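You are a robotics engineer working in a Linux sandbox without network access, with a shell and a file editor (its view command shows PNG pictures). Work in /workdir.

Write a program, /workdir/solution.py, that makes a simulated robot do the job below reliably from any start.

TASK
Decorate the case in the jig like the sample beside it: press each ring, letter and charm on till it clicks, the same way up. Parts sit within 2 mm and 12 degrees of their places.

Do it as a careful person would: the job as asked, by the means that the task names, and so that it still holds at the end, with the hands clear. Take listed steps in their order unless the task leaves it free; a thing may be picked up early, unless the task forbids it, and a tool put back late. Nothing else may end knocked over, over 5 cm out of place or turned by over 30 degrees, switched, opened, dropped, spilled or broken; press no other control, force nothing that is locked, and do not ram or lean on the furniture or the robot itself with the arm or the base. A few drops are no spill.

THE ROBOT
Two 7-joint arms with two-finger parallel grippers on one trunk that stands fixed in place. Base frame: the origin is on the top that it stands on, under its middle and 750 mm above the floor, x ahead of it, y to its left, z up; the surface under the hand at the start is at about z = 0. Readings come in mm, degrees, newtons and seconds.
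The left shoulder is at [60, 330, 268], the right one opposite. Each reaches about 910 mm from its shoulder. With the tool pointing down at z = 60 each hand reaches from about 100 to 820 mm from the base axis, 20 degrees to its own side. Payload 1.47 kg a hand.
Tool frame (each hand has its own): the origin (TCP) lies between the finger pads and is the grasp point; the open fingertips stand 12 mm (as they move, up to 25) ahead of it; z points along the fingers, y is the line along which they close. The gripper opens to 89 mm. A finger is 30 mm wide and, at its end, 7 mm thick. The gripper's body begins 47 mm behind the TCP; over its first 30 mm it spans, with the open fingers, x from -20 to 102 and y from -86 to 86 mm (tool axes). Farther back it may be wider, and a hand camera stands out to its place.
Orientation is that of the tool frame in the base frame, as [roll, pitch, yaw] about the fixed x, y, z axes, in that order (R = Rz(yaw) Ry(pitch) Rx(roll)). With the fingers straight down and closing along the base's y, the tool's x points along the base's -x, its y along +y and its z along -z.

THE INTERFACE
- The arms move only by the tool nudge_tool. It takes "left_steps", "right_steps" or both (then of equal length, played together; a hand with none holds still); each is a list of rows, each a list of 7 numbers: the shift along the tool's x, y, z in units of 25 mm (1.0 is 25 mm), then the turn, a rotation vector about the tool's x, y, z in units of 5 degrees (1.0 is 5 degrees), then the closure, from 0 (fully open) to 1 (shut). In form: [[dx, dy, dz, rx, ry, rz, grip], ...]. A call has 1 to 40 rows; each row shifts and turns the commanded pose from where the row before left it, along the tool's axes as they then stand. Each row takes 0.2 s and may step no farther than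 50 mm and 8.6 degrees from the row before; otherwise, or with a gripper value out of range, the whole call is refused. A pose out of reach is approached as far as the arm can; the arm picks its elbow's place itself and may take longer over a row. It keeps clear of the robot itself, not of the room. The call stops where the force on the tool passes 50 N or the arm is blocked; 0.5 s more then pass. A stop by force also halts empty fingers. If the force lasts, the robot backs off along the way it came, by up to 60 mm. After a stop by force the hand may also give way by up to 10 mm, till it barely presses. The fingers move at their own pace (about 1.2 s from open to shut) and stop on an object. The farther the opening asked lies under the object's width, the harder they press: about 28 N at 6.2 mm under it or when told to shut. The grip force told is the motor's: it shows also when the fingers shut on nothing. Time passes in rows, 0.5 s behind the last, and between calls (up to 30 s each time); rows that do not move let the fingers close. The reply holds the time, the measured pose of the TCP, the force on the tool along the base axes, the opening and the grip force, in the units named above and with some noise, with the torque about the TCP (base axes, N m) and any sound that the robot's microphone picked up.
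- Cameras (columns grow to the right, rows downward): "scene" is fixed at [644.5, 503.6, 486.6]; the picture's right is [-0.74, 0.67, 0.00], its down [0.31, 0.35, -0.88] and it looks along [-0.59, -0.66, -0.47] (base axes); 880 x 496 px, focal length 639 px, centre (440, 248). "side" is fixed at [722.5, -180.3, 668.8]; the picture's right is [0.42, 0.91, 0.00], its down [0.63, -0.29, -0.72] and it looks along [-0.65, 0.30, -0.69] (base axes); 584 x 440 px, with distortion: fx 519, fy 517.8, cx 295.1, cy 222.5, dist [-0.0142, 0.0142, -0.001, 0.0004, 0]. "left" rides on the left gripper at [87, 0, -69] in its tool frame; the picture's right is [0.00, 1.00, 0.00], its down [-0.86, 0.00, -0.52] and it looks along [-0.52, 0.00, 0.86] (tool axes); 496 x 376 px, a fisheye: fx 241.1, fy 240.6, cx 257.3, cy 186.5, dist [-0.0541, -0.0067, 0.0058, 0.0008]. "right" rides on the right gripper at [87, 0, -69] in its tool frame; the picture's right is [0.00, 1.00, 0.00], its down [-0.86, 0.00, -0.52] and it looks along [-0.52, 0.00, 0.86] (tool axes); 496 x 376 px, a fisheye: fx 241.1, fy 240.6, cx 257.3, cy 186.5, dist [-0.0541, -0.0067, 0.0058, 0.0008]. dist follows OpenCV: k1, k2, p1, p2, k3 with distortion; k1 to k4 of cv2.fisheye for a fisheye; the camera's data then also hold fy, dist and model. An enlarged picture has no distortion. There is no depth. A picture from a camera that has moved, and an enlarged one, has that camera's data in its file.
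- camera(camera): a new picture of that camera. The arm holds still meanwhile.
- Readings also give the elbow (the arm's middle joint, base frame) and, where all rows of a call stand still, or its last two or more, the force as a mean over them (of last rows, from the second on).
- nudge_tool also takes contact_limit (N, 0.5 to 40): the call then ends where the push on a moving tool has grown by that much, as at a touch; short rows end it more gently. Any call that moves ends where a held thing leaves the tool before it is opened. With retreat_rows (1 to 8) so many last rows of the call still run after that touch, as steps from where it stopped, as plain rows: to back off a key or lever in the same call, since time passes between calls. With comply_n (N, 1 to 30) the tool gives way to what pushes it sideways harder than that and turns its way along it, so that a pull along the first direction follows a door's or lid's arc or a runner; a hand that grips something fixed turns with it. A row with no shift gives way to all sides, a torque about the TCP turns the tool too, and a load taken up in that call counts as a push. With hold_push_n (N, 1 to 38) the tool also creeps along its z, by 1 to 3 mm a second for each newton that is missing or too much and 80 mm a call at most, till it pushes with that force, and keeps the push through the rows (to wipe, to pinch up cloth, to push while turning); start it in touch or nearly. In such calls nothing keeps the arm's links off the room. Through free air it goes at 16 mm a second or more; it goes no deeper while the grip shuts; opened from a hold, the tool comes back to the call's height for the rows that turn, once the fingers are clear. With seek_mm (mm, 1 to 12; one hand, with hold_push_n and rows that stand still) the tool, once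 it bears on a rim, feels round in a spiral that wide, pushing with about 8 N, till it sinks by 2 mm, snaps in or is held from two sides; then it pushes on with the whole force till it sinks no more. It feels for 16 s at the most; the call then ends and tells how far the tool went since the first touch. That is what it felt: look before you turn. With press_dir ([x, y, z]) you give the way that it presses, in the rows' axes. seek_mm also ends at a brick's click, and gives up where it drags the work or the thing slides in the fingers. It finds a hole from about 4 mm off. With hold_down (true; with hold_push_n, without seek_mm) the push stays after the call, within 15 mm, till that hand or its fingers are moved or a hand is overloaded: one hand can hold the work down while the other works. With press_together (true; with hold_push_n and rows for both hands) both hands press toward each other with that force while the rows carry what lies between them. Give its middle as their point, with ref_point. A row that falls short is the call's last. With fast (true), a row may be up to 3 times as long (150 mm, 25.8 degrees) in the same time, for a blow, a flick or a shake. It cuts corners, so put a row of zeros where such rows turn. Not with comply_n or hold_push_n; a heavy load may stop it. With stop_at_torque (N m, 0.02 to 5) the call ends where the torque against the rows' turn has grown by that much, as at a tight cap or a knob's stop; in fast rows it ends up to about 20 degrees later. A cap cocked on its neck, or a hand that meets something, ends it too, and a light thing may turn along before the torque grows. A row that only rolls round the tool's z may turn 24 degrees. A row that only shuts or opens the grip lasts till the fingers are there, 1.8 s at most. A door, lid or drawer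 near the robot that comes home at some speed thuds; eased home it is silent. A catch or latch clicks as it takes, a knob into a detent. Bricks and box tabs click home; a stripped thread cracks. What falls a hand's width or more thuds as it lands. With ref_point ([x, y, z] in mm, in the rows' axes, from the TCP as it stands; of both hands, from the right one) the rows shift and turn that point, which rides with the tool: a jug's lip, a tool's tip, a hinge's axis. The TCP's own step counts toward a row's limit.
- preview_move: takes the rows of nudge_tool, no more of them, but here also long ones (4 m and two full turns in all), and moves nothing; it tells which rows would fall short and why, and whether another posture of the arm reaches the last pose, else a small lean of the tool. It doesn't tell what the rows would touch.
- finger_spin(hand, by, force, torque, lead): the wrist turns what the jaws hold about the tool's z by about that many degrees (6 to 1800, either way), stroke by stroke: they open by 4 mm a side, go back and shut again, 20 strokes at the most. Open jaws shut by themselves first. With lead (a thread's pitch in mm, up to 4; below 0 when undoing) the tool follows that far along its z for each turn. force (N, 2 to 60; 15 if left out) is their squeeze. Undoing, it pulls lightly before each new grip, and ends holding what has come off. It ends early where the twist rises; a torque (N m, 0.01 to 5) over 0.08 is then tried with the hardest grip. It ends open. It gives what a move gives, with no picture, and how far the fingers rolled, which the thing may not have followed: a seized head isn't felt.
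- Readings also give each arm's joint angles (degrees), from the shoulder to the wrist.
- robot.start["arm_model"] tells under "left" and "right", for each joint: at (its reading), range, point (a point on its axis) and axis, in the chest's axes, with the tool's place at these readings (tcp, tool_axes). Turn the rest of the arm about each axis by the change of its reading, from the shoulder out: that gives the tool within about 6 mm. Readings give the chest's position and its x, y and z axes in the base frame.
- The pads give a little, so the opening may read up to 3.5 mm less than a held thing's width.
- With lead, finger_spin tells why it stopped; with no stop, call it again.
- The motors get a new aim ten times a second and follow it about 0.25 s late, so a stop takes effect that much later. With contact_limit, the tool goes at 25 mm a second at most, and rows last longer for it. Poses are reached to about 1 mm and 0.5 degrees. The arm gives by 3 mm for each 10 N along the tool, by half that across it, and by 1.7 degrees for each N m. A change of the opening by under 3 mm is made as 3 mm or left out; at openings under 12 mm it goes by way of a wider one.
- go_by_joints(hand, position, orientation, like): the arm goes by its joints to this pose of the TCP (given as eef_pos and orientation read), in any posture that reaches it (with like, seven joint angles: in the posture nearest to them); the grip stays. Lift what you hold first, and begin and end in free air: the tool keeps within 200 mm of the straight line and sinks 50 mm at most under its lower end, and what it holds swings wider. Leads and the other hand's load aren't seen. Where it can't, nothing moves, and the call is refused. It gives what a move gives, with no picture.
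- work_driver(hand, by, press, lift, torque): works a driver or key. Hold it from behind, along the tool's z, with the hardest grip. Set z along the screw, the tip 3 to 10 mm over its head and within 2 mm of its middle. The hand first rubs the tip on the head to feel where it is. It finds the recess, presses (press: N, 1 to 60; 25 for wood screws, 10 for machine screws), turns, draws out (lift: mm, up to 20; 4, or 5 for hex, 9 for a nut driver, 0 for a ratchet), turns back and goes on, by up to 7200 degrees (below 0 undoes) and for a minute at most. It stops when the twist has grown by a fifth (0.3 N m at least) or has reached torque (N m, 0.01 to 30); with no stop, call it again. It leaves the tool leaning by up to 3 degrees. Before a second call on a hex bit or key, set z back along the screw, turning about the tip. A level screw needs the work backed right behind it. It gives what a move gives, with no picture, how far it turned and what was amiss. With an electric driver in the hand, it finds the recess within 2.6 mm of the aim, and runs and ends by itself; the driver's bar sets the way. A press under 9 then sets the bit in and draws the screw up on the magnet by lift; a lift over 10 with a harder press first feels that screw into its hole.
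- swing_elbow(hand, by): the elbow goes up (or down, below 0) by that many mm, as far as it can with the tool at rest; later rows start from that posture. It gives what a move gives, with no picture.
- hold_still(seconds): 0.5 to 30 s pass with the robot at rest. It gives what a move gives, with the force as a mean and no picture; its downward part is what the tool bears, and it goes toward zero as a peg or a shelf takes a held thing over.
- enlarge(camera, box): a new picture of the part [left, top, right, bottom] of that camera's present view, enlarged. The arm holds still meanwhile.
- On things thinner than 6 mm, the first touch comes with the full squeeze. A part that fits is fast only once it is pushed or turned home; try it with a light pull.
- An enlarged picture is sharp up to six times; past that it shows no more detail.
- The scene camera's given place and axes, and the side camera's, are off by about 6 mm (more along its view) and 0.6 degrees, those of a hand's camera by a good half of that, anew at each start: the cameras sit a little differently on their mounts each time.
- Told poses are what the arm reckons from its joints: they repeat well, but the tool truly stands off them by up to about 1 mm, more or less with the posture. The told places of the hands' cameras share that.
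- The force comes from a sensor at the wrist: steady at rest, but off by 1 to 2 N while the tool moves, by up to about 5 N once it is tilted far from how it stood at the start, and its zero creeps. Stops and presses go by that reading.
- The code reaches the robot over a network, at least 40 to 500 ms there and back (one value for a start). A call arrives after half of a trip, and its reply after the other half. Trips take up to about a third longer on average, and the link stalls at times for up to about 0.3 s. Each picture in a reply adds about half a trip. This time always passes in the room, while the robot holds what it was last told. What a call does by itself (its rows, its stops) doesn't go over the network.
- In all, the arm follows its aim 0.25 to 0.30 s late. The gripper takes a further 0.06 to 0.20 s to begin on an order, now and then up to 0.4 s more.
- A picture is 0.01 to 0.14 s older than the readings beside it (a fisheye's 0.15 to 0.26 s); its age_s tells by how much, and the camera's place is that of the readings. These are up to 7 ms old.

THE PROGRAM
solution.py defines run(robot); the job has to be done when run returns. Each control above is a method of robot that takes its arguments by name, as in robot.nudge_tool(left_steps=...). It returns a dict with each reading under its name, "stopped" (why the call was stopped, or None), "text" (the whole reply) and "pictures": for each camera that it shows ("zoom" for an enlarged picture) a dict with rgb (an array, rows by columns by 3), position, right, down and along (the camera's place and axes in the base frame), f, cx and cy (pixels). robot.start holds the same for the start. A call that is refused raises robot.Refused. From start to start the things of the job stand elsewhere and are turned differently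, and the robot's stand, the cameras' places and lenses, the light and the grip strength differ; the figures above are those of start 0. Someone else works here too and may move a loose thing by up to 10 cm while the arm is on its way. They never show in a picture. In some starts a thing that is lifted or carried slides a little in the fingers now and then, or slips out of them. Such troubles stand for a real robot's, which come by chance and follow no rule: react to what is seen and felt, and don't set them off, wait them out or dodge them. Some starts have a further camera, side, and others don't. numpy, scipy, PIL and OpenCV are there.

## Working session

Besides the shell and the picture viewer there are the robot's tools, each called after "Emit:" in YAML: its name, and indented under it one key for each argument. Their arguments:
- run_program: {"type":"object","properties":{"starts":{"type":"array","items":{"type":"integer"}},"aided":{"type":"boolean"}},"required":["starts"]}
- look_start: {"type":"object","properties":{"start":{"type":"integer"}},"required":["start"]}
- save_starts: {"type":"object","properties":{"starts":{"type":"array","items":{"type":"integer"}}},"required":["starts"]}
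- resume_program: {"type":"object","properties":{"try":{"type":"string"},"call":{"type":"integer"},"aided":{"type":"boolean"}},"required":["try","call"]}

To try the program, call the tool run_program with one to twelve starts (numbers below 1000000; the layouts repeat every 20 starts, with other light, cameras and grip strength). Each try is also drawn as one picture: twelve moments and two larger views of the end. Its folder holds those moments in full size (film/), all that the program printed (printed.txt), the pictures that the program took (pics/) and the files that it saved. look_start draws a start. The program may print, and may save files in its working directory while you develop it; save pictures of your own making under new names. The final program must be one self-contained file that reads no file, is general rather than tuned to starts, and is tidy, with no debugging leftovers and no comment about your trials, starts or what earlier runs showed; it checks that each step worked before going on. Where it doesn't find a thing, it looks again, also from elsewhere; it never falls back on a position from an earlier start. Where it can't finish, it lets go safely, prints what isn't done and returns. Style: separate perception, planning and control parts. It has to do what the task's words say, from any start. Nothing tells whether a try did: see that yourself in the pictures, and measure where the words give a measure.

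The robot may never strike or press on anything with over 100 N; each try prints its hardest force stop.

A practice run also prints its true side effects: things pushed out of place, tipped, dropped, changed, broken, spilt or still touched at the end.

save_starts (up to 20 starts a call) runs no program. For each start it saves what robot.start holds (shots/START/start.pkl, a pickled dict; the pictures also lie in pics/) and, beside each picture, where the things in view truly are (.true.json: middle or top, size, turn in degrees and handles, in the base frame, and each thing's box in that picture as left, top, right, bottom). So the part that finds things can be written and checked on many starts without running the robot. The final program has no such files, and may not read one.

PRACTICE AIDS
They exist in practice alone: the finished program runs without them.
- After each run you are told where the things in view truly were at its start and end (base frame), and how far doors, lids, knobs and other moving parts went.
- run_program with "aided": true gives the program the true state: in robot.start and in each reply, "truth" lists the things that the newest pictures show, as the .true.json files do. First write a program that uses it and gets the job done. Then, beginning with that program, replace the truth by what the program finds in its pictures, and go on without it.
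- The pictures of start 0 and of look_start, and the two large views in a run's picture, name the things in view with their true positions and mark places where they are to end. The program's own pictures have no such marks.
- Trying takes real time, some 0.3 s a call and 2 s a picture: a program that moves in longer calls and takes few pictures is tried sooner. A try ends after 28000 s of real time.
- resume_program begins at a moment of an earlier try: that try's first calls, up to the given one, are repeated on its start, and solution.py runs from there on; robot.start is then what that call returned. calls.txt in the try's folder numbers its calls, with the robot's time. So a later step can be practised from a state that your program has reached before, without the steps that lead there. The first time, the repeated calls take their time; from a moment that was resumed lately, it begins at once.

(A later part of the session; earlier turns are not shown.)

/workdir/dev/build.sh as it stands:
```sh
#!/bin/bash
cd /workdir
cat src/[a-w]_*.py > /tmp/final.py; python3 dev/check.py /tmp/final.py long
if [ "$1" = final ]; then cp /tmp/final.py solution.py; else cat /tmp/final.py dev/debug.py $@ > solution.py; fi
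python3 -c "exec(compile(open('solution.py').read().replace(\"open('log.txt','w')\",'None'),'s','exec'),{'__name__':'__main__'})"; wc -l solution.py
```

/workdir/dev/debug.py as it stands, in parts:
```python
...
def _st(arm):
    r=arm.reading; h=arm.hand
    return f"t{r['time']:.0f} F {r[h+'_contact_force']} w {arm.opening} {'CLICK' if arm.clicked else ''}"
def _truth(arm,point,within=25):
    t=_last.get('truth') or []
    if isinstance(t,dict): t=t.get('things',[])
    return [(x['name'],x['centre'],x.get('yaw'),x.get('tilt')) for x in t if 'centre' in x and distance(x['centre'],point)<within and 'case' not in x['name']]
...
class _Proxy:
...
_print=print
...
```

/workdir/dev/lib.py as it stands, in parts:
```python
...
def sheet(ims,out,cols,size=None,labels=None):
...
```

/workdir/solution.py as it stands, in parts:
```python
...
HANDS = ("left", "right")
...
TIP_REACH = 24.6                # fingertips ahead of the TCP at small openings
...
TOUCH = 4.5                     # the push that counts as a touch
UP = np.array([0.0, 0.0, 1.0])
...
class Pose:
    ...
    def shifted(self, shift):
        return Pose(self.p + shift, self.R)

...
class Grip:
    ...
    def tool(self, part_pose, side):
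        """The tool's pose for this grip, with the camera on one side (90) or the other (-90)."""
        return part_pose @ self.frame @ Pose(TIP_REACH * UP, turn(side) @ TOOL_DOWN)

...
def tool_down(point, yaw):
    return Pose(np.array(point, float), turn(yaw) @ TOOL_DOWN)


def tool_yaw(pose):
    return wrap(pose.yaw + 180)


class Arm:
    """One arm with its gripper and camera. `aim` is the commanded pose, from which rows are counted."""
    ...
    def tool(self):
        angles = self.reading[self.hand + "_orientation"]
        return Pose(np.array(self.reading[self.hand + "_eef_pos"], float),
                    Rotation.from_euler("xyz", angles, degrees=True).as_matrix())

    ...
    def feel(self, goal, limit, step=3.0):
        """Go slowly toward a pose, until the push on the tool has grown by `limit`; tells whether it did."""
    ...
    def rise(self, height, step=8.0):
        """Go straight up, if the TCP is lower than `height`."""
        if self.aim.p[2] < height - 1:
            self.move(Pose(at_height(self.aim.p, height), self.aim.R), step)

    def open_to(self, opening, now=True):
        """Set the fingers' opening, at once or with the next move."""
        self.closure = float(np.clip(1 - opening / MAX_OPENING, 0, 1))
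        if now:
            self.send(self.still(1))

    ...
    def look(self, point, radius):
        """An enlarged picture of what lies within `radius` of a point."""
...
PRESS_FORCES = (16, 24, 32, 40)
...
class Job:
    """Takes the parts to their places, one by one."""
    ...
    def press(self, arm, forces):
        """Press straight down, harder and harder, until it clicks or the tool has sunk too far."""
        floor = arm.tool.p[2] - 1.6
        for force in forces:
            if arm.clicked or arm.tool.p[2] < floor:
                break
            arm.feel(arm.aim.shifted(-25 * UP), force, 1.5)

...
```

Emit:
run_program:
  starts: [19,1023,2047,30110,41234,52368,600001,713375,824442,935516]

```text
start 19: the program ran to its end; ended at 1099 s after 638 calls; force stops 0; side effects: none; picture: runs/024_start19/film.png
truly, at the start (base frame, mm): lens ring middle [321.0, 145.0, 29.0], turned -90.0 degrees; lens ring middle [271.0, 95.0, 29.0], turned -90.0 degrees; lens ring middle [371.0, -69.0, 29.0], turned -90.0 degrees; star charm middle [222.0, -69.0, 30.0], turned -90.0 degrees; gem charm middle [371.0, 145.0, 30.0], turned -90.0 degrees; red letter tile middle [271.0, -117.0, 30.0], turned -90.0 degrees; yellow letter tile middle [221.0, 145.0, 30.0], turned -90.0 degrees; yellow letter tile middle [321.0, -117.0, 30.0], turned -90.0 degrees; blue letter tile middle [371.0, 95.0, 30.0], turned -90.0 degrees; blue letter tile middle [271.0, -69.0, 30.0], turned -90.0 degrees; green letter tile middle [321.0, 95.0, 30.0], turned -90.0 degrees; orange letter tile middle [371.0, -117.0, 30.0], turned -90.0 degrees; heart charm middle [220.0, -117.0, 30.0], turned -90.0 degrees; finger ring holder middle [271.0, 145.0,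 30.0], turned -90.0 degrees; flower charm middle [321.0, -69.0, 30.0], turned -90.0 degrees; sample case middle [321.0, -195.0, 15.0], turned -90.0 degrees
truly, at the end (base frame, mm): lens ring middle [386.0, 33.0, 34.0], turned -90.0 degrees; lens ring middle [344.0, 33.0, 34.0], turned -90.0 degrees; lens ring middle [365.0, 33.0, 34.0], turned -90.0 degrees; star charm middle [385.0, -7.0, 34.0], turned -90.0 degrees; gem charm middle [352.0, -7.0, 35.0], turned -91.0 degrees; red letter tile middle [318.0, 38.0, 34.0], turned -90.0 degrees; yellow letter tile middle [318.0, 20.0, 34.0], turned -90.0 degrees; yellow letter tile middle [318.0, 2.0, 34.0], turned -90.0 degrees; blue letter tile middle [289.0, 29.0, 34.0], turned -90.0 degrees; blue letter tile middle [318.0, -16.0, 34.0], turned -90.0 degrees; green letter tile middle [289.0, 11.0, 34.0], turned -90.0 degrees; orange letter tile middle [289.0, -7.0, 34.0], turned -90.0 degrees; heart charm middle [257.0, 38.0, 34.0], turned -90.0 degrees; finger ring holder middle [258.0, 11.0, 35.0], turned -90.0 degrees; flower charm middle [258.0, -16.0, 34.0], turned -91.0 degrees; sealer time dial middle [407.0, 500.0, 34.0], turned to -45.0 degrees (shut -45.0, open 45.0)
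truly, parts that move: sealer time dial turns from -45 (shut) to 45 (open) degrees: -45 at the start, -45 to -45 on the way, -45 at the end
15 of 15 parts are on.

start 1023: the program ran to its end; ended at 898 s after 645 calls; force stops 0; side effects: none; picture: runs/024_start1023/film.png
truly, at the start (base frame, mm): lens ring middle [271.0, -5.0, 29.0], turned -90.0 degrees; lens ring middle [221.0, -55.0, 29.0], turned -90.0 degrees; lens ring middle [321.0, -219.0, 29.0], turned -90.0 degrees; star charm middle [172.0, -219.0, 30.0], turned -90.0 degrees; gem charm middle [321.0, -5.0, 30.0], turned -90.0 degrees; red letter tile middle [221.0, -267.0, 30.0], turned -90.0 degrees; yellow letter tile middle [171.0, -5.0, 30.0], turned -90.0 degrees; yellow letter tile middle [271.0, -267.0, 30.0], turned -90.0 degrees; blue letter tile middle [321.0, -55.0, 30.0], turned -90.0 degrees; blue letter tile middle [221.0, -219.0, 30.0], turned -90.0 degrees; green letter tile middle [271.0, -55.0, 30.0], turned -90.0 degrees; orange letter tile middle [321.0, -267.0, 30.0], turned -90.0 degrees; heart charm middle [170.0, -267.0, 30.0], turned -90.0 degrees; finger ring holder middle [221.0, -5.0, 30.0], turned -90.0 degrees; flower charm middle [271.0, -219.0, 30.0], turned -90.0 degrees; print key middle [527.0, -28.0, 83.0], slid to -0.0 (shut 0.0, open 2.0)
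truly, at the end (base frame, mm): lens ring middle [336.0, -117.0, 34.0], turned -91.0 degrees; lens ring middle [294.0, -117.0, 34.0], turned -90.0 degrees; lens ring middle [315.0, -117.0, 34.0], turned -90.0 degrees; star charm middle [335.0, -157.0, 34.0], turned -91.0 degrees; gem charm middle [302.0, -157.0, 35.0], turned -90.0 degrees; red letter tile middle [268.0, -112.0, 34.0], turned -90.0 degrees; yellow letter tile middle [268.0, -130.0, 34.0], turned -90.0 degrees; yellow letter tile middle [268.0, -148.0, 34.0], turned -90.0 degrees; blue letter tile middle [268.0, -166.0, 34.0], turned -90.0 degrees; blue letter tile middle [239.0, -121.0, 34.0], turned -90.0 degrees; green letter tile middle [239.0, -139.0, 34.0], turned -90.0 degrees; orange letter tile middle [239.0, -157.0, 34.0], turned -90.0 degrees; heart charm middle [207.0, -112.0, 34.0], turned -90.0 degrees; finger ring holder middle [208.0, -139.0, 35.0], turned -90.0 degrees; flower charm middle [208.0, -166.0, 34.0], turned -91.0 degrees; sealer arm middle [514.0, 350.0, 152.0], turned to -20.0 degrees (shut -20.0, open 0.0)
truly, parts that move: print key slides from 0 (shut) to 2 (open) mm: -0 at the start, -0 to -0 on the way, -0 at the end; sealer arm turns from -20 (shut) to 0 (open) degrees: -20 at the start, -20 to -20 on the way, -20 at the end
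15 of 15 parts are on.

start 2047: the program ran to its end; ended at 1086 s after 627 calls; force stops 0; side effects: none; picture: runs/024_start2047/film.png
truly, at the start (base frame, mm): lens ring middle [271.0, -5.0, 29.0], turned -90.0 degrees; lens ring middle [221.0, -55.0, 29.0], turned -90.0 degrees; lens ring middle [321.0, -219.0, 29.0], turned -90.0 degrees; star charm middle [172.0, -219.0, 30.0], turned -90.0 degrees; gem charm middle [321.0, -5.0, 30.0], turned -90.0 degrees; red letter tile middle [221.0, -267.0, 30.0], turned -90.0 degrees; yellow letter tile middle [171.0, -5.0, 30.0], turned -90.0 degrees; yellow letter tile middle [271.0, -267.0, 30.0], turned -90.0 degrees; blue letter tile middle [321.0, -55.0, 30.0], turned -90.0 degrees; blue letter tile middle [221.0, -219.0, 30.0], turned -90.0 degrees; green letter tile middle [271.0, -55.0, 30.0], turned -90.0 degrees; orange letter tile middle [321.0, -267.0, 30.0], turned -90.0 degrees; heart charm middle [170.0, -267.0, 30.0], turned -90.0 degrees; finger ring holder middle [221.0, -5.0, 30.0], turned -90.0 degrees; flower charm middle [271.0, -219.0, 30.0], turned -90.0 degrees; print key middle [527.0, -28.0, 83.0], slid to -0.0 (shut 0.0, open 2.0)
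truly, at the end (base frame, mm): lens ring middle [335.0, -117.0, 34.0], turned -90.0 degrees; lens ring middle [293.0, -117.0, 34.0], turned -90.0 degrees; lens ring middle [314.0, -117.0, 34.0], turned -90.0 degrees; star charm middle [334.0, -157.0, 34.0], turned -90.0 degrees; gem charm middle [301.0, -157.0, 35.0], turned -90.0 degrees; red letter tile middle [267.0, -112.0, 34.0], turned -90.0 degrees; yellow letter tile middle [267.0, -148.0, 34.0], turned -90.0 degrees; yellow letter tile middle [267.0, -130.0, 34.0], turned -90.0 degrees; blue letter tile middle [238.0, -121.0, 34.0], turned -90.0 degrees; blue letter tile middle [267.0, -166.0, 34.0], turned -90.0 degrees; green letter tile middle [238.0, -139.0, 34.0], turned -90.0 degrees; orange letter tile middle [238.0, -157.0, 34.0], turned -90.0 degrees; heart charm middle [207.0, -112.0, 34.0], turned -90.0 degrees; finger ring holder middle [207.0, -139.0, 35.0], turned -90.0 degrees; flower charm middle [207.0, -166.0, 34.0], turned -90.0 degrees; sealer arm middle [515.0, 342.0, 152.0], turned to -20.0 degrees (shut -20.0, open 0.0)
truly, parts that move: print key slides from 0 (shut) to 2 (open) mm: -0 at the start, -0 to -0 on the way, -0 at the end; sealer arm turns from -20 (shut) to 0 (open) degrees: -20 at the start, -20 to -20 on the way, -20 at the end; curing lamp start key slides from 0 (shut) to 2 (open) mm: -0 at the start, -0 to -0 on the way, -0 at the end
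15 of 15 parts are on.

start 30110: the program ran to its end; ended at 951 s after 641 calls; force stops 0; side effects: none; picture: runs/024_start30110/film.png
truly, at the start (base frame, mm): lens ring middle [321.0, -5.0, 29.0], turned -90.0 degrees; lens ring middle [271.0, -55.0, 29.0], turned -90.0 degrees; lens ring middle [371.0, -219.0, 29.0], turned -90.0 degrees; star charm middle [222.0, -219.0, 30.0], turned -90.0 degrees; gem charm middle [371.0, -5.0, 30.0], turned -90.0 degrees; red letter tile middle [271.0, -267.0, 30.0], turned -90.0 degrees; yellow letter tile middle [221.0, -5.0, 30.0], turned -90.0 degrees; yellow letter tile middle [321.0, -267.0, 30.0], turned -90.0 degrees; blue letter tile middle [371.0, -55.0, 30.0], turned -90.0 degrees; blue letter tile middle [271.0, -219.0, 30.0], turned -90.0 degrees; green letter tile middle [321.0, -55.0, 30.0], turned -90.0 degrees; orange letter tile middle [371.0, -267.0, 30.0], turned -90.0 degrees; heart charm middle [220.0, -267.0, 30.0], turned -90.0 degrees; finger ring holder middle [271.0, -5.0, 30.0], turned -90.0 degrees; flower charm middle [321.0, -219.0, 30.0], turned -90.0 degrees; print key middle [577.0, -28.0, 83.0], slid to -0.0 (shut 0.0, open 2.0)
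truly, at the end (base frame, mm): lens ring middle [385.0, -116.0, 34.0], turned -90.0 degrees; lens ring middle [343.0, -116.0, 34.0], turned -90.0 degrees; lens ring middle [364.0, -116.0, 34.0], turned -90.0 degrees; star charm middle [384.0, -156.0, 34.0], turned -91.0 degrees; gem charm middle [351.0, -156.0, 35.0], turned -90.0 degrees; red letter tile middle [317.0, -111.0, 34.0], turned -91.0 degrees; yellow letter tile middle [317.0, -147.0, 34.0], turned -90.0 degrees; yellow letter tile middle [317.0, -129.0, 34.0], turned -90.0 degrees; blue letter tile middle [317.0, -165.0, 34.0], turned -90.0 degrees; blue letter tile middle [288.0, -120.0, 34.0], turned -91.0 degrees; green letter tile middle [288.0, -138.0, 34.0], turned -91.0 degrees; orange letter tile middle [288.0, -156.0, 34.0], turned -90.0 degrees; heart charm middle [257.0, -111.0, 34.0], turned -90.0 degrees; finger ring holder middle [257.0, -138.0, 35.0], turned -90.0 degrees; flower charm middle [257.0, -165.0, 34.0], turned -90.0 degrees; sponge middle [300.0, -450.0, 16.0]
truly, parts that move: print key slides from 0 (shut) to 2 (open) mm: -0 at the start, -0 to -0 on the way, -0 at the end
15 of 15 parts are on.

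start 41234: the program ran to its end; ended at 967 s after 632 calls; force stops 0; side effects: none; picture: runs/024_start41234/film.png
truly, at the start (base frame, mm): lens ring middle [321.0, 145.0, 29.0], turned -90.0 degrees; lens ring middle [271.0, 95.0, 29.0], turned -90.0 degrees; lens ring middle [371.0, -69.0, 29.0], turned -90.0 degrees; star charm middle [222.0, -69.0, 30.0], turned -90.0 degrees; gem charm middle [371.0, 145.0, 30.0], turned -90.0 degrees; red letter tile middle [271.0, -117.0, 30.0], turned -90.0 degrees; yellow letter tile middle [221.0, 145.0, 30.0], turned -90.0 degrees; yellow letter tile middle [321.0, -117.0, 30.0], turned -90.0 degrees; blue letter tile middle [371.0, 95.0, 30.0], turned -90.0 degrees; blue letter tile middle [271.0, -69.0, 30.0], turned -90.0 degrees; green letter tile middle [321.0, 95.0, 30.0], turned -90.0 degrees; orange letter tile middle [371.0, -117.0, 30.0], turned -90.0 degrees; heart charm middle [220.0, -117.0, 30.0], turned -90.0 degrees; finger ring holder middle [271.0, 145.0, 30.0], turned -90.0 degrees; flower charm middle [321.0, -69.0, 30.0], turned -90.0 degrees; sample case middle [321.0, -195.0, 15.0], turned -90.0 degrees
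truly, at the end (base frame, mm): lens ring middle [385.0, 33.0, 34.0], turned -90.0 degrees; lens ring middle [343.0, 33.0, 34.0], turned -89.0 degrees; lens ring middle [364.0, 33.0, 34.0], turned -90.0 degrees; star charm middle [384.0, -7.0, 34.0], turned -90.0 degrees; gem charm middle [351.0, -7.0, 35.0], turned -90.0 degrees; red letter tile middle [317.0, 38.0, 34.0], turned -90.0 degrees; yellow letter tile middle [317.0, 2.0, 34.0], turned -90.0 degrees; yellow letter tile middle [317.0, 20.0, 34.0], turned -90.0 degrees; blue letter tile middle [317.0, -16.0, 34.0], turned -90.0 degrees; blue letter tile middle [288.0, 29.0, 34.0], turned -90.0 degrees; green letter tile middle [288.0, 11.0, 34.0], turned -89.0 degrees; orange letter tile middle [288.0, -7.0, 34.0], turned -90.0 degrees; heart charm middle [257.0, 38.0, 34.0], turned -90.0 degrees; finger ring holder middle [257.0, 11.0, 35.0], turned -90.0 degrees; flower charm middle [257.0, -16.0, 34.0], turned -90.0 degrees; sealer time dial middle [407.0, 500.0, 34.0], turned to -45.0 degrees (shut -45.0, open 45.0)
truly, parts that move: sealer time dial turns from -45 (shut) to 45 (open) degrees: -45 at the start, -45 to -45 on the way, -45 at the end
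15 of 15 parts are on.

start 52368: the program ran to its end; ended at 891 s after 632 calls; force stops 0; side effects: none; picture: runs/024_start52368/film.png
truly, at the start (base frame, mm): lens ring middle [321.0, 95.0, 29.0], turned -90.0 degrees; lens ring middle [271.0, 45.0, 29.0], turned -90.0 degrees; lens ring middle [371.0, -119.0, 29.0], turned -90.0 degrees; star charm middle [222.0, -119.0, 30.0], turned -90.0 degrees; gem charm middle [371.0, 95.0, 30.0], turned -90.0 degrees; red letter tile middle [271.0, -167.0, 30.0], turned -90.0 degrees; yellow letter tile middle [221.0, 95.0, 30.0], turned -90.0 degrees; yellow letter tile middle [321.0, -167.0, 30.0], turned -90.0 degrees; blue letter tile middle [371.0, 45.0, 30.0], turned -90.0 degrees; blue letter tile middle [271.0, -119.0, 30.0], turned -90.0 degrees; green letter tile middle [321.0, 45.0, 30.0], turned -90.0 degrees; orange letter tile middle [371.0, -167.0, 30.0], turned -90.0 degrees; heart charm middle [220.0, -167.0, 30.0], turned -90.0 degrees; finger ring holder middle [271.0, 95.0, 30.0], turned -90.0 degrees; flower charm middle [321.0, -119.0, 30.0], turned -90.0 degrees; print key middle [577.0, 72.0, 83.0], slid to -0.0 (shut 0.0, open 2.0)
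truly, at the end (base frame, mm): lens ring middle [386.0, -17.0, 34.0], turned -90.0 degrees; lens ring middle [344.0, -17.0, 34.0], turned -90.0 degrees; lens ring middle [365.0, -17.0, 34.0], turned -90.0 degrees; star charm middle [385.0, -57.0, 34.0], turned -90.0 degrees; gem charm middle [352.0, -57.0, 35.0], turned -90.0 degrees; red letter tile middle [318.0, -11.0, 34.0], turned -90.0 degrees; yellow letter tile middle [318.0, -29.0, 34.0], turned -90.0 degrees; yellow letter tile middle [318.0, -47.0, 34.0], turned -90.0 degrees; blue letter tile middle [289.0, -20.0, 34.0], turned -90.0 degrees; blue letter tile middle [318.0, -65.0, 34.0], turned -90.0 degrees; green letter tile middle [289.0, -38.0, 34.0], turned -90.0 degrees; orange letter tile middle [289.0, -56.0, 34.0], turned -90.0 degrees; heart charm middle [257.0, -11.0, 34.0], turned -90.0 degrees; finger ring holder middle [258.0, -38.0, 35.0], turned -90.0 degrees; flower charm middle [258.0, -65.0, 34.0], turned -90.0 degrees; sealer time dial middle [407.0, 450.0, 34.0], turned to -45.0 degrees (shut -45.0, open 45.0)
truly, parts that move: print key slides from 0 (shut) to 2 (open) mm: -0 at the start, -0 to -0 on the way, -0 at the end; sealer time dial turns from -45 (shut) to 45 (open) degrees: -45 at the start, -45 to -45 on the way, -45 at the end
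15 of 15 parts are on.

start 600001: the program ran to its end; ended at 1053 s after 621 calls; force stops 0; side effects: none; picture: runs/024_start600001/film.png
truly, at the start (base frame, mm): lens ring middle [321.0, 95.0, 29.0], turned -90.0 degrees; lens ring middle [271.0, 45.0, 29.0], turned -90.0 degrees; lens ring middle [371.0, -119.0, 29.0], turned -90.0 degrees; star charm middle [222.0, -119.0, 30.0], turned -90.0 degrees; gem charm middle [371.0, 95.0, 30.0], turned -90.0 degrees; red letter tile middle [271.0, -167.0, 30.0], turned -90.0 degrees; yellow letter tile middle [221.0, 95.0, 30.0], turned -90.0 degrees; yellow letter tile middle [321.0, -167.0, 30.0], turned -90.0 degrees; blue letter tile middle [371.0, 45.0, 30.0], turned -90.0 degrees; blue letter tile middle [271.0, -119.0, 30.0], turned -90.0 degrees; green letter tile middle [321.0, 45.0, 30.0], turned -90.0 degrees; orange letter tile middle [371.0, -167.0, 30.0], turned -90.0 degrees; heart charm middle [220.0, -167.0, 30.0], turned -90.0 degrees; finger ring holder middle [271.0, 95.0, 30.0], turned -90.0 degrees; flower charm middle [321.0, -119.0, 30.0], turned -90.0 degrees; print key middle [577.0, 72.0, 83.0], slid to -0.0 (shut 0.0, open 2.0)
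truly, at the end (base frame, mm): lens ring middle [385.0, -16.0, 34.0], turned -112.0 degrees; lens ring middle [343.0, -16.0, 34.0], turned -90.0 degrees; lens ring middle [364.0, -16.0, 34.0], turned -90.0 degrees; star charm middle [384.0, -56.0, 34.0], turned -90.0 degrees; gem charm middle [351.0, -56.0, 35.0], turned -90.0 degrees; red letter tile middle [317.0, -11.0, 34.0], turned -90.0 degrees; yellow letter tile middle [317.0, -47.0, 34.0], turned -90.0 degrees; yellow letter tile middle [317.0, -29.0, 34.0], turned -90.0 degrees; blue letter tile middle [317.0, -65.0, 34.0], turned -90.0 degrees; blue letter tile middle [288.0, -21.0, 34.0], turned -90.0 degrees; green letter tile middle [288.0, -39.0, 34.0], turned -90.0 degrees; orange letter tile middle [288.0, -57.0, 34.0], turned -90.0 degrees; heart charm middle [257.0, -12.0, 34.0], turned -90.0 degrees; finger ring holder middle [257.0, -39.0, 35.0], turned -90.0 degrees; flower charm middle [257.0, -66.0, 34.0], turned -90.0 degrees; sealer time dial middle [407.0, 450.0, 34.0], turned to -45.0 degrees (shut -45.0, open 45.0)
truly, parts that move: print key slides from 0 (shut) to 2 (open) mm: -0 at the start, -0 to -0 on the way, -0 at the end; sealer time dial turns from -45 (shut) to 45 (open) degrees: -45 at the start, -45 to -45 on the way, -45 at the end
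15 of 15 parts are on.

start 713375: the program ran to its end; ended at 944 s after 647 calls; force stops 0; side effects: none; picture: runs/024_start713375/film.png
truly, at the start (base frame, mm): lens ring middle [271.0, -5.0, 29.0], turned -90.0 degrees; lens ring middle [221.0, -55.0, 29.0], turned -90.0 degrees; lens ring middle [321.0, -219.0, 29.0], turned -90.0 degrees; star charm middle [172.0, -219.0, 30.0], turned -90.0 degrees; gem charm middle [321.0, -5.0, 30.0], turned -90.0 degrees; red letter tile middle [221.0, -267.0, 30.0], turned -90.0 degrees; yellow letter tile middle [171.0, -5.0, 30.0], turned -90.0 degrees; yellow letter tile middle [271.0, -267.0, 30.0], turned -90.0 degrees; blue letter tile middle [321.0, -55.0, 30.0], turned -90.0 degrees; blue letter tile middle [221.0, -219.0, 30.0], turned -90.0 degrees; green letter tile middle [271.0, -55.0, 30.0], turned -90.0 degrees; orange letter tile middle [321.0, -267.0, 30.0], turned -90.0 degrees; heart charm middle [170.0, -267.0, 30.0], turned -90.0 degrees; finger ring holder middle [221.0, -5.0, 30.0], turned -90.0 degrees; flower charm middle [271.0, -219.0, 30.0], turned -90.0 degrees; print key middle [527.0, -28.0, 83.0], slid to -0.0 (shut 0.0, open 2.0)
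truly, at the end (base frame, mm): lens ring middle [336.0, -117.0, 34.0], turned -90.0 degrees; lens ring middle [294.0, -117.0, 34.0], turned -90.0 degrees; lens ring middle [315.0, -117.0, 34.0], turned -90.0 degrees; star charm middle [335.0, -157.0, 34.0], turned -90.0 degrees; gem charm middle [302.0, -157.0, 35.0], turned -91.0 degrees; red letter tile middle [268.0, -112.0, 34.0], turned -90.0 degrees; yellow letter tile middle [268.0, -130.0, 34.0], turned -90.0 degrees; yellow letter tile middle [268.0, -148.0, 34.0], turned -90.0 degrees; blue letter tile middle [239.0, -121.0, 34.0], turned -90.0 degrees; blue letter tile middle [268.0, -166.0, 34.0], turned -90.0 degrees; green letter tile middle [239.0, -139.0, 34.0], turned -90.0 degrees; orange letter tile middle [239.0, -157.0, 34.0], turned -90.0 degrees; heart charm middle [207.0, -112.0, 34.0], turned -90.0 degrees; finger ring holder middle [208.0, -139.0, 35.0], turned -91.0 degrees; flower charm middle [208.0, -166.0, 34.0], turned -90.0 degrees; sealer arm middle [514.0, 350.0, 152.0], turned to -20.0 degrees (shut -20.0, open 0.0)
truly, parts that move: print key slides from 0 (shut) to 2 (open) mm: -0 at the start, -0 to -0 on the way, -0 at the end; sealer arm turns from -20 (shut) to 0 (open) degrees: -20 at the start, -20 to -20 on the way, -20 at the end; curing lamp start key slides from 0 (shut) to 2 (open) mm: -0 at the start, -0 to -0 on the way, -0 at the end
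15 of 15 parts are on.

start 824442: the program ran to its end; ended at 1014 s after 626 calls; force stops 0; side effects: none; picture: runs/024_start824442/film.png
truly, at the start (base frame, mm): lens ring middle [321.0, -55.0, 29.0], turned -90.0 degrees; lens ring middle [271.0, -105.0, 29.0], turned -90.0 degrees; lens ring middle [371.0, -269.0, 29.0], turned -90.0 degrees; star charm middle [222.0, -269.0, 30.0], turned -90.0 degrees; gem charm middle [371.0, -55.0, 30.0], turned -90.0 degrees; red letter tile middle [271.0, -317.0, 30.0], turned -90.0 degrees; yellow letter tile middle [221.0, -55.0, 30.0], turned -90.0 degrees; yellow letter tile middle [321.0, -317.0, 30.0], turned -90.0 degrees; blue letter tile middle [371.0, -105.0, 30.0], turned -90.0 degrees; blue letter tile middle [271.0, -269.0, 30.0], turned -90.0 degrees; green letter tile middle [321.0, -105.0, 30.0], turned -90.0 degrees; orange letter tile middle [371.0, -317.0, 30.0], turned -90.0 degrees; heart charm middle [220.0, -317.0, 30.0], turned -90.0 degrees; finger ring holder middle [271.0, -55.0, 30.0], turned -90.0 degrees; flower charm middle [321.0, -269.0, 30.0], turned -90.0 degrees; parcel scale tare button middle [514.0, -515.0, 19.0], slid to -0.0 (shut 0.0, open 2.0)
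truly, at the end (base frame, mm): lens ring middle [385.0, -167.0, 34.0], turned -90.0 degrees; lens ring middle [343.0, -167.0, 34.0], turned -90.0 degrees; lens ring middle [364.0, -167.0, 34.0], turned -90.0 degrees; star charm middle [384.0, -207.0, 34.0], turned -90.0 degrees; gem charm middle [351.0, -207.0, 35.0], turned -90.0 degrees; red letter tile middle [317.0, -162.0, 34.0], turned -90.0 degrees; yellow letter tile middle [317.0, -180.0, 34.0], turned -90.0 degrees; yellow letter tile middle [317.0, -198.0, 34.0], turned -90.0 degrees; blue letter tile middle [317.0, -216.0, 34.0], turned -90.0 degrees; blue letter tile middle [288.0, -171.0, 34.0], turned -90.0 degrees; green letter tile middle [288.0, -189.0, 34.0], turned -90.0 degrees; orange letter tile middle [288.0, -207.0, 34.0], turned -90.0 degrees; heart charm middle [257.0, -162.0, 34.0], turned -90.0 degrees; finger ring holder middle [257.0, -189.0, 35.0], turned -90.0 degrees; flower charm middle [257.0, -216.0, 34.0], turned -90.0 degrees; sponge middle [300.0, -500.0, 16.0]
truly, parts that move: parcel scale tare button slides from 0 (shut) to 2 (open) mm: -0 at the start, -0 to -0 on the way, -0 at the end; curing lamp start key slides from 0 (shut) to 2 (open) mm: -0 at the start, -0 to -0 on the way, -0 at the end
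15 of 15 parts are on.

start 935516: the program ran to its end; ended at 865 s after 619 calls; force stops 0; side effects: none; picture: runs/024_start935516/film.png
truly, at the start (base frame, mm): lens ring middle [271.0, -5.0, 29.0], turned -90.0 degrees; lens ring middle [221.0, -55.0, 29.0], turned -90.0 degrees; lens ring middle [321.0, -219.0, 29.0], turned -90.0 degrees; star charm middle [172.0, -219.0, 30.0], turned -90.0 degrees; gem charm middle [321.0, -5.0, 30.0], turned -90.0 degrees; red letter tile middle [221.0, -267.0, 30.0], turned -90.0 degrees; yellow letter tile middle [171.0, -5.0, 30.0], turned -90.0 degrees; yellow letter tile middle [271.0, -267.0, 30.0], turned -90.0 degrees; blue letter tile middle [321.0, -55.0, 30.0], turned -90.0 degrees; blue letter tile middle [221.0, -219.0, 30.0], turned -90.0 degrees; green letter tile middle [271.0, -55.0, 30.0], turned -90.0 degrees; orange letter tile middle [321.0, -267.0, 30.0], turned -90.0 degrees; heart charm middle [170.0, -267.0, 30.0], turned -90.0 degrees; finger ring holder middle [221.0, -5.0, 30.0], turned -90.0 degrees; flower charm middle [271.0, -219.0, 30.0], turned -90.0 degrees; print key middle [527.0, -28.0, 83.0], slid to -0.0 (shut 0.0, open 2.0)
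truly, at the end (base frame, mm): lens ring middle [335.0, -116.0, 34.0], turned -90.0 degrees; lens ring middle [293.0, -116.0, 34.0], turned -90.0 degrees; lens ring middle [314.0, -116.0, 34.0], turned -90.0 degrees; star charm middle [334.0, -156.0, 34.0], turned -90.0 degrees; gem charm middle [301.0, -156.0, 35.0], turned -90.0 degrees; red letter tile middle [267.0, -111.0, 34.0], turned -90.0 degrees; yellow letter tile middle [267.0, -129.0, 34.0], turned -90.0 degrees; yellow letter tile middle [267.0, -147.0, 34.0], turned -91.0 degrees; blue letter tile middle [238.0, -120.0, 34.0], turned -90.0 degrees; blue letter tile middle [267.0, -165.0, 34.0], turned -90.0 degrees; green letter tile middle [238.0, -138.0, 34.0], turned -90.0 degrees; orange letter tile middle [238.0, -156.0, 34.0], turned -90.0 degrees; heart charm middle [206.0, -111.0, 34.0], turned -90.0 degrees; finger ring holder middle [207.0, -138.0, 35.0], turned -90.0 degrees; flower charm middle [207.0, -165.0, 34.0], turned -90.0 degrees; sealer arm middle [514.0, 353.0, 152.0], turned to -20.0 degrees (shut -20.0, open 0.0)
truly, parts that move: print key slides from 0 (shut) to 2 (open) mm: -0 at the start, -0 to -0 on the way, -0 at the end; sealer arm turns from -20 (shut) to 0 (open) degrees: -20 at the start, -20 to -20 on the way, -20 at the end; curing lamp start key slides from 0 (shut) to 2 (open) mm: -0 at the start, -0 to -0 on the way, -0 at the end
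15 of 15 parts are on.
```

```bash
cd /workdir && md5sum solution.py runs/024_start600001/solution.py && ls runs/024_start600001 runs/024_start600001/film && ls runs/024_start600001/pics | wc -l && ls runs/024_start600001/pics | tail -70 | tr '\n' ' '; for r in runs/024_*; do echo $r $(cat $r/printed.txt); done
```

```text
251b8972670574eddd69b7a259156b5f  solution.py
251b8972670574eddd69b7a259156b5f  runs/024_start600001/solution.py
runs/024_start600001:
calls.txt
film
film.png
pics
printed.txt
solution.py

runs/024_start600001/film:
00_0s.png
01_33s.png
02_72s.png
03_128s.png
04_186s.png
05_261s.png
06_363s.png
07_500s.png
08_652s.png
09_806s.png
10_943s.png
11_1053s.png
402
620_zoom.json 620_zoom.png 622_zoom.json 622_zoom.png 626_zoom.json 626_zoom.png 629_zoom.json 629_zoom.png 636_zoom.json 636_zoom.png 645_zoom.json 645_zoom.png 646_zoom.json 646_zoom.png 647_zoom.json 647_zoom.png 648_zoom.json 648_zoom.png 649_zoom.json 649_zoom.png 650_zoom.json 650_zoom.png 651_zoom.json 651_zoom.png 652_zoom.json 652_zoom.png 653_zoom.json 653_zoom.png 654_zoom.json 654_zoom.png 655_zoom.json 655_zoom.png 656_zoom.json 656_zoom.png 657_zoom.json 657_zoom.png 658_zoom.json 658_zoom.png 659_zoom.json 659_zoom.png 662_zoom.json 662_zoom.png 663_zoom.json 663_zoom.png 664_zoom.json 664_zoom.png 665_zoom.json 665_zoom.png 666_zoom.json 666_zoom.png 667_zoom.json 667_zoom.png 668_zoom.json 668_zoom.png 669_zoom.json 669_zoom.png 670_zoom.json 670_zoom.png 671_zoom.json 671_zoom.png 672_zoom.json 672_zoom.png 673_zoom.json 673_zoom.png 674_zoom.json 674_zoom.png 675_zoom.json 675_zoom.png 676_zoom.json 676_zoom.png runs/024_start1023 15 of 15 parts are on.
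runs/024_start19 15 of 15 parts are on.
runs/024_start2047 15 of 15 parts are on.
runs/024_start30110 15 of 15 parts are on.
runs/024_start41234 15 of 15 parts are on.
runs/024_start52368 15 of 15 parts are on.
runs/024_start600001 15 of 15 parts are on.
runs/024_start713375 15 of 15 parts are on.
runs/024_start824442 15 of 15 parts are on.
runs/024_start935516 15 of 15 parts are on.
```

View /workdir/runs/024_start600001/film.png

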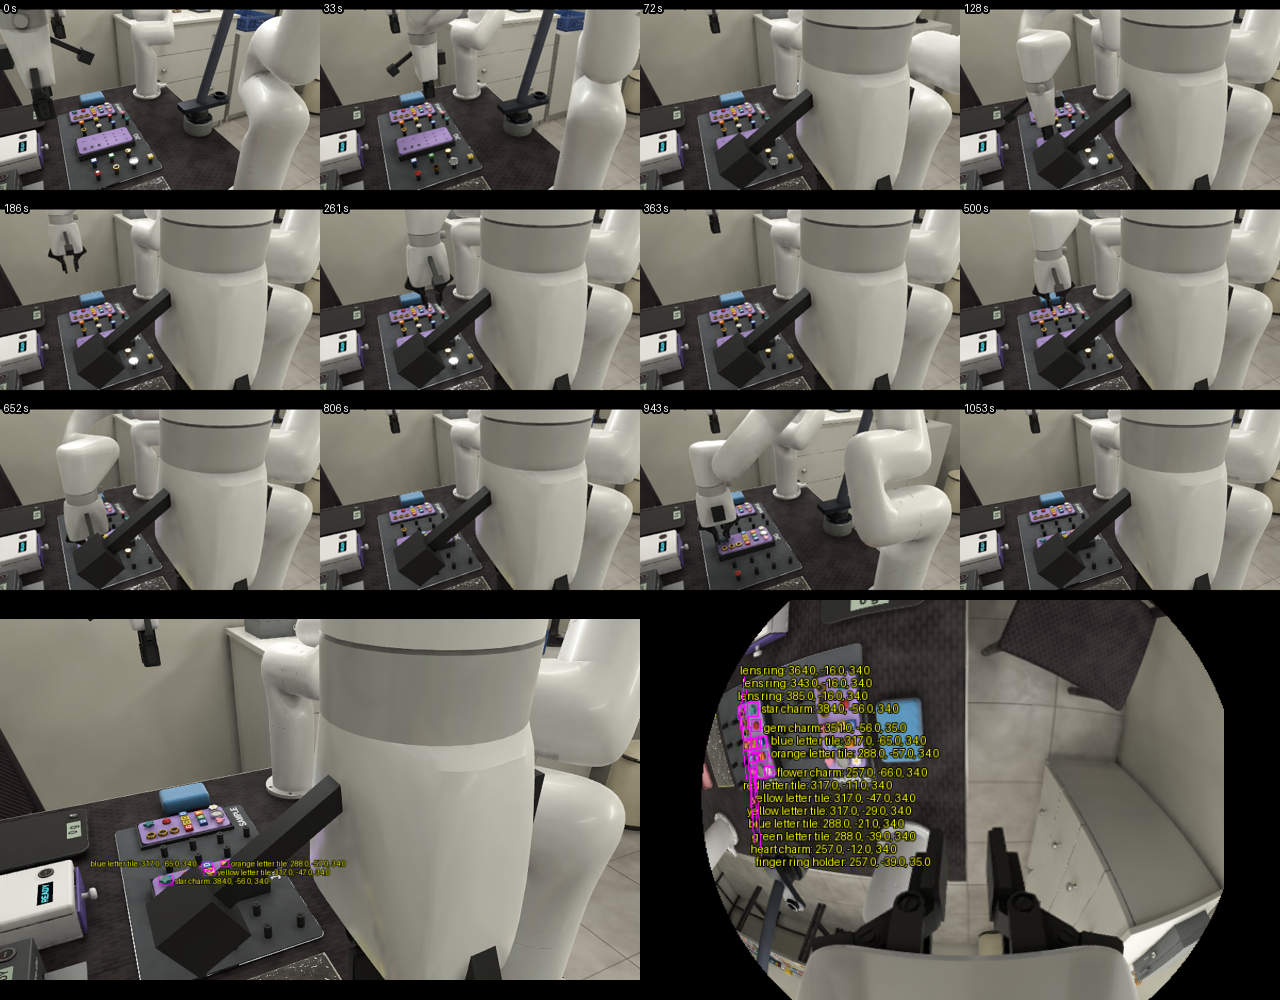

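```bash
cd /workdir && python3 - <<'EOF'
import sys,glob,cv2; sys.path.insert(0,'dev')
from lib import sheet
fs=sorted(glob.glob('runs/024_start600001/pics/*_zoom.png'))
sel=fs[-55:-30]+fs[-30:-25]
sheet([cv2.imread(f)[...,::-1] for f in sel],'/tmp/s.png',6,290,[f.split('/')[-1][:3] for f in sel])
EOF
tail -150 runs/024_start600001/calls.txt | awk '{printf "%s:%s:%s ", $1,$2,substr($4,1,3)}'
```

```text
472:799.2:nud 473:801.1:nud 474:806.1:nud 475:807.3:go_ 476:807.8:pre 477:808.2:pre 478:812.7:nud 479:813.2:enl 480:814.0:pre 481:816.0:nud 482:816.5:enl 483:819.0:nud 484:819.5:enl 485:822.0:nud 486:823.7:nud 487:825.3:nud 488:825.7:enl 489:827.9:nud 490:830.2:nud 491:830.7:enl 492:833.0:nud 493:834.9:nud 494:836.4:nud 495:838.0:nud 496:840.2:nud 497:842.5:nud 498:843.8:nud 499:845.7:nud 500:850.6:nud 501:851.9:go_ 502:852.3:pre 503:852.7:pre 504:857.5:nud 505:857.9:enl 506:858.8:pre 507:860.9:nud 508:861.4:enl 509:863.9:nud 510:864.3:enl 511:866.9:nud 512:868.6:nud 513:870.4:nud 514:870.8:enl 515:873.0:nud 516:875.4:nud 517:875.8:enl 518:878.1:nud 519:880.3:nud 520:881.9:nud 521:883.5:nud 522:885.6:nud 523:888.1:nud 524:891.0:nud 525:892.3:nud 526:894.2:nud 527:895.8:nud 528:897.6:nud 529:899.8:nud 530:902.6:nud 531:905.8:nud 532:907.6:nud 533:908.1:pre 534:908.5:pre 535:912.7:nud 536:913.1:enl 537:914.0:pre 538:916.3:nud 539:916.8:enl 540:919.3:nud 541:919.7:enl 542:922.6:nud 543:924.3:nud 544:925.8:nud 545:926.3:enl 546:928.6:nud 547:931.5:nud 548:932.0:enl 549:934.2:nud 550:935.6:nud 551:938.1:nud 552:939.5:nud 553:941.0:nud 554:943.2:nud 555:945.4:nud 556:946.8:nud 557:948.7:nud 558:949.2:pre 559:949.6:pre 560:953.4:nud 561:953.8:enl 562:954.7:pre 563:956.8:nud 564:957.2:enl 565:959.8:nud 566:960.2:enl 567:962.9:nud 568:964.6:nud 569:966.3:nud 570:966.7:enl 571:969.1:nud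 572:971.7:nud 573:972.1:enl 574:974.3:nud 575:975.7:nud 576:977.7:nud 577:979.1:nud 578:980.7:nud 579:982.8:nud 580:983.2:enl 581:985.9:nud 582:987.2:nud 583:989.2:nud 584:989.6:pre 585:993.8:nud 586:994.3:pre 587:996.2:nud 588:996.6:enl 589:997.2:enl 590:997.9:enl 591:998.5:enl 592:999.1:enl 593:999.7:enl 594:1000.3:enl 595:1001.0:enl 596:1001.6:enl 597:1002.2:enl 598:1002.8:enl 599:1003.5:enl 600:1004.1:enl 601:1004.9:enl 602:1005.5:enl 603:1006.2:pre 604:1008.1:nud 605:1008.6:enl 606:1010.9:enl 607:1013.2:enl 608:1015.7:enl 609:1018.5:enl 610:1021.1:enl 611:1024.1:enl 612:1026.4:enl 613:1029.9:enl 614:1032.2:enl 615:1034.8:enl 616:1037.4:enl 617:1040.1:enl 618:1042.7:enl 619:1045.1:enl 620:1051.8:nud 621:1053.1:go_ 
```

View /tmp/s.png

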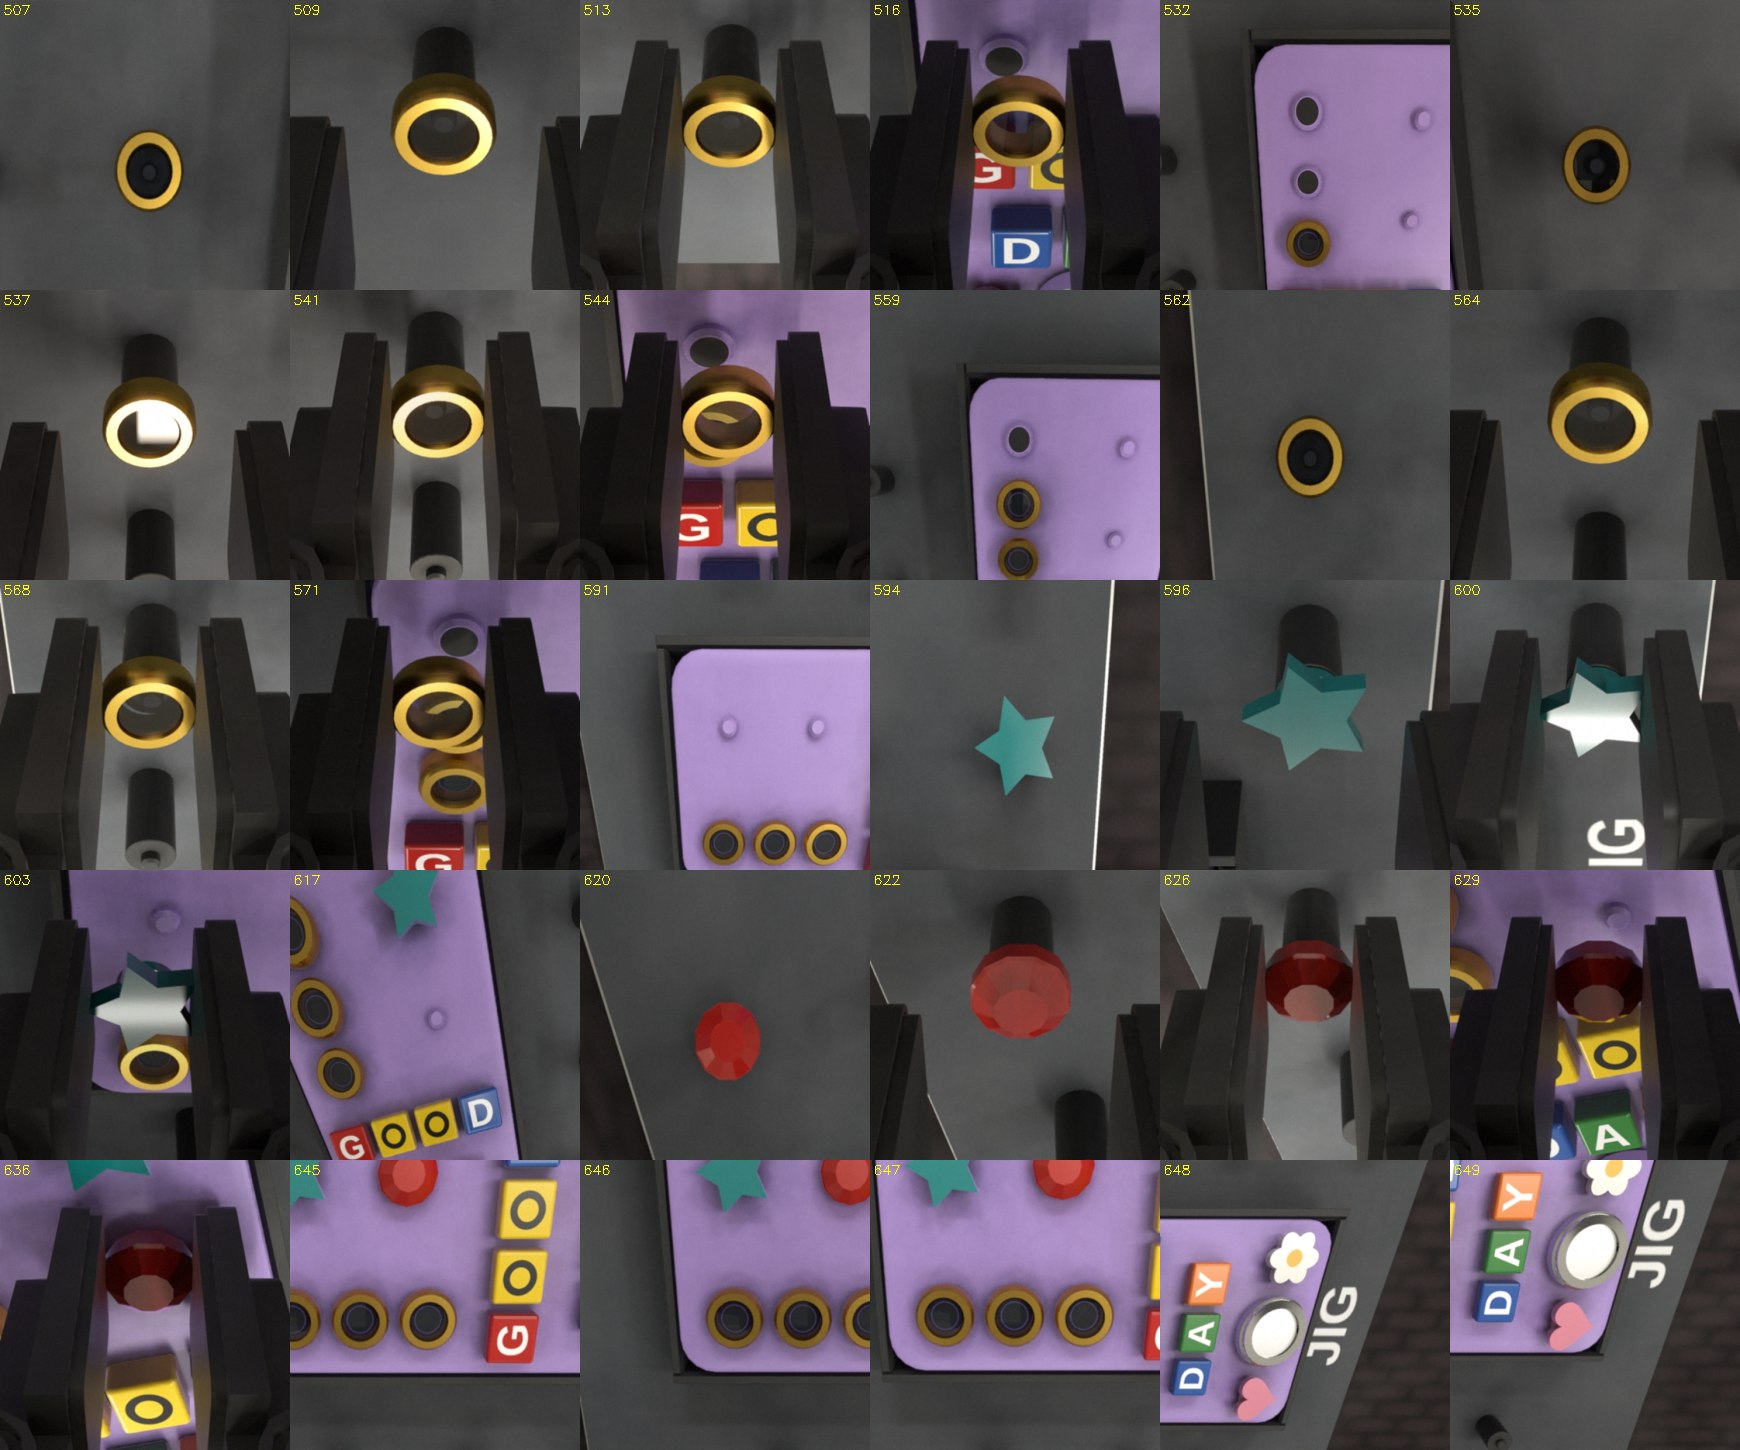

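```bash
cd /workdir && cp solution.py /tmp/solution_024.py && cat > dev/e8.py <<'EOF'

def run(robot):
    r=robot; robot=_Proxy(robot)
    st=dict(r.start)
    hand=min(HANDS,key=lambda h: st[h+'_eef_pos'][2])
    pic=r.camera(camera=hand)
    st['pictures']={hand:pic['pictures'][hand]}
    robot.start=st
    arm=Arm(robot,hand); arm.closure=1.0
    spot=np.array([385,-16,36.])
    def show(tag):
        arm.look(spot,30); _print(tag,arm.tool.p,round(tool_yaw(arm.tool)),_st(arm),_truth(arm,spot,12))
    show('resumed')
    job=Job.__new__(Job)
    for f in PRESS_FORCES[:3]:
        job.press(arm,[f]); show(f'held press {f}')
        if arm.clicked: break
    arm.open_to(arm.opening+4); show('opened')
    arm.rise(75); show('risen')
    if not arm.clicked:
        tips=tool_down([385,-16,36+TIP_REACH],tool_yaw(arm.aim))
        arm.open_to(0)
        arm.feel(tips.shifted(7*UP),TOUCH); arm.feel(tips.shifted(-2*UP),TOUCH,1.5); show('tips on')
        for f in PRESS_FORCES[1:]:
            job.press(arm,[f]); show(f'tip press {f}')
            if arm.clicked: break
        arm.rise(75); show('end')
EOF
dev/build.sh dev/e8.py
```

```text
unused globals []
long lines []
1451 solution.py
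```

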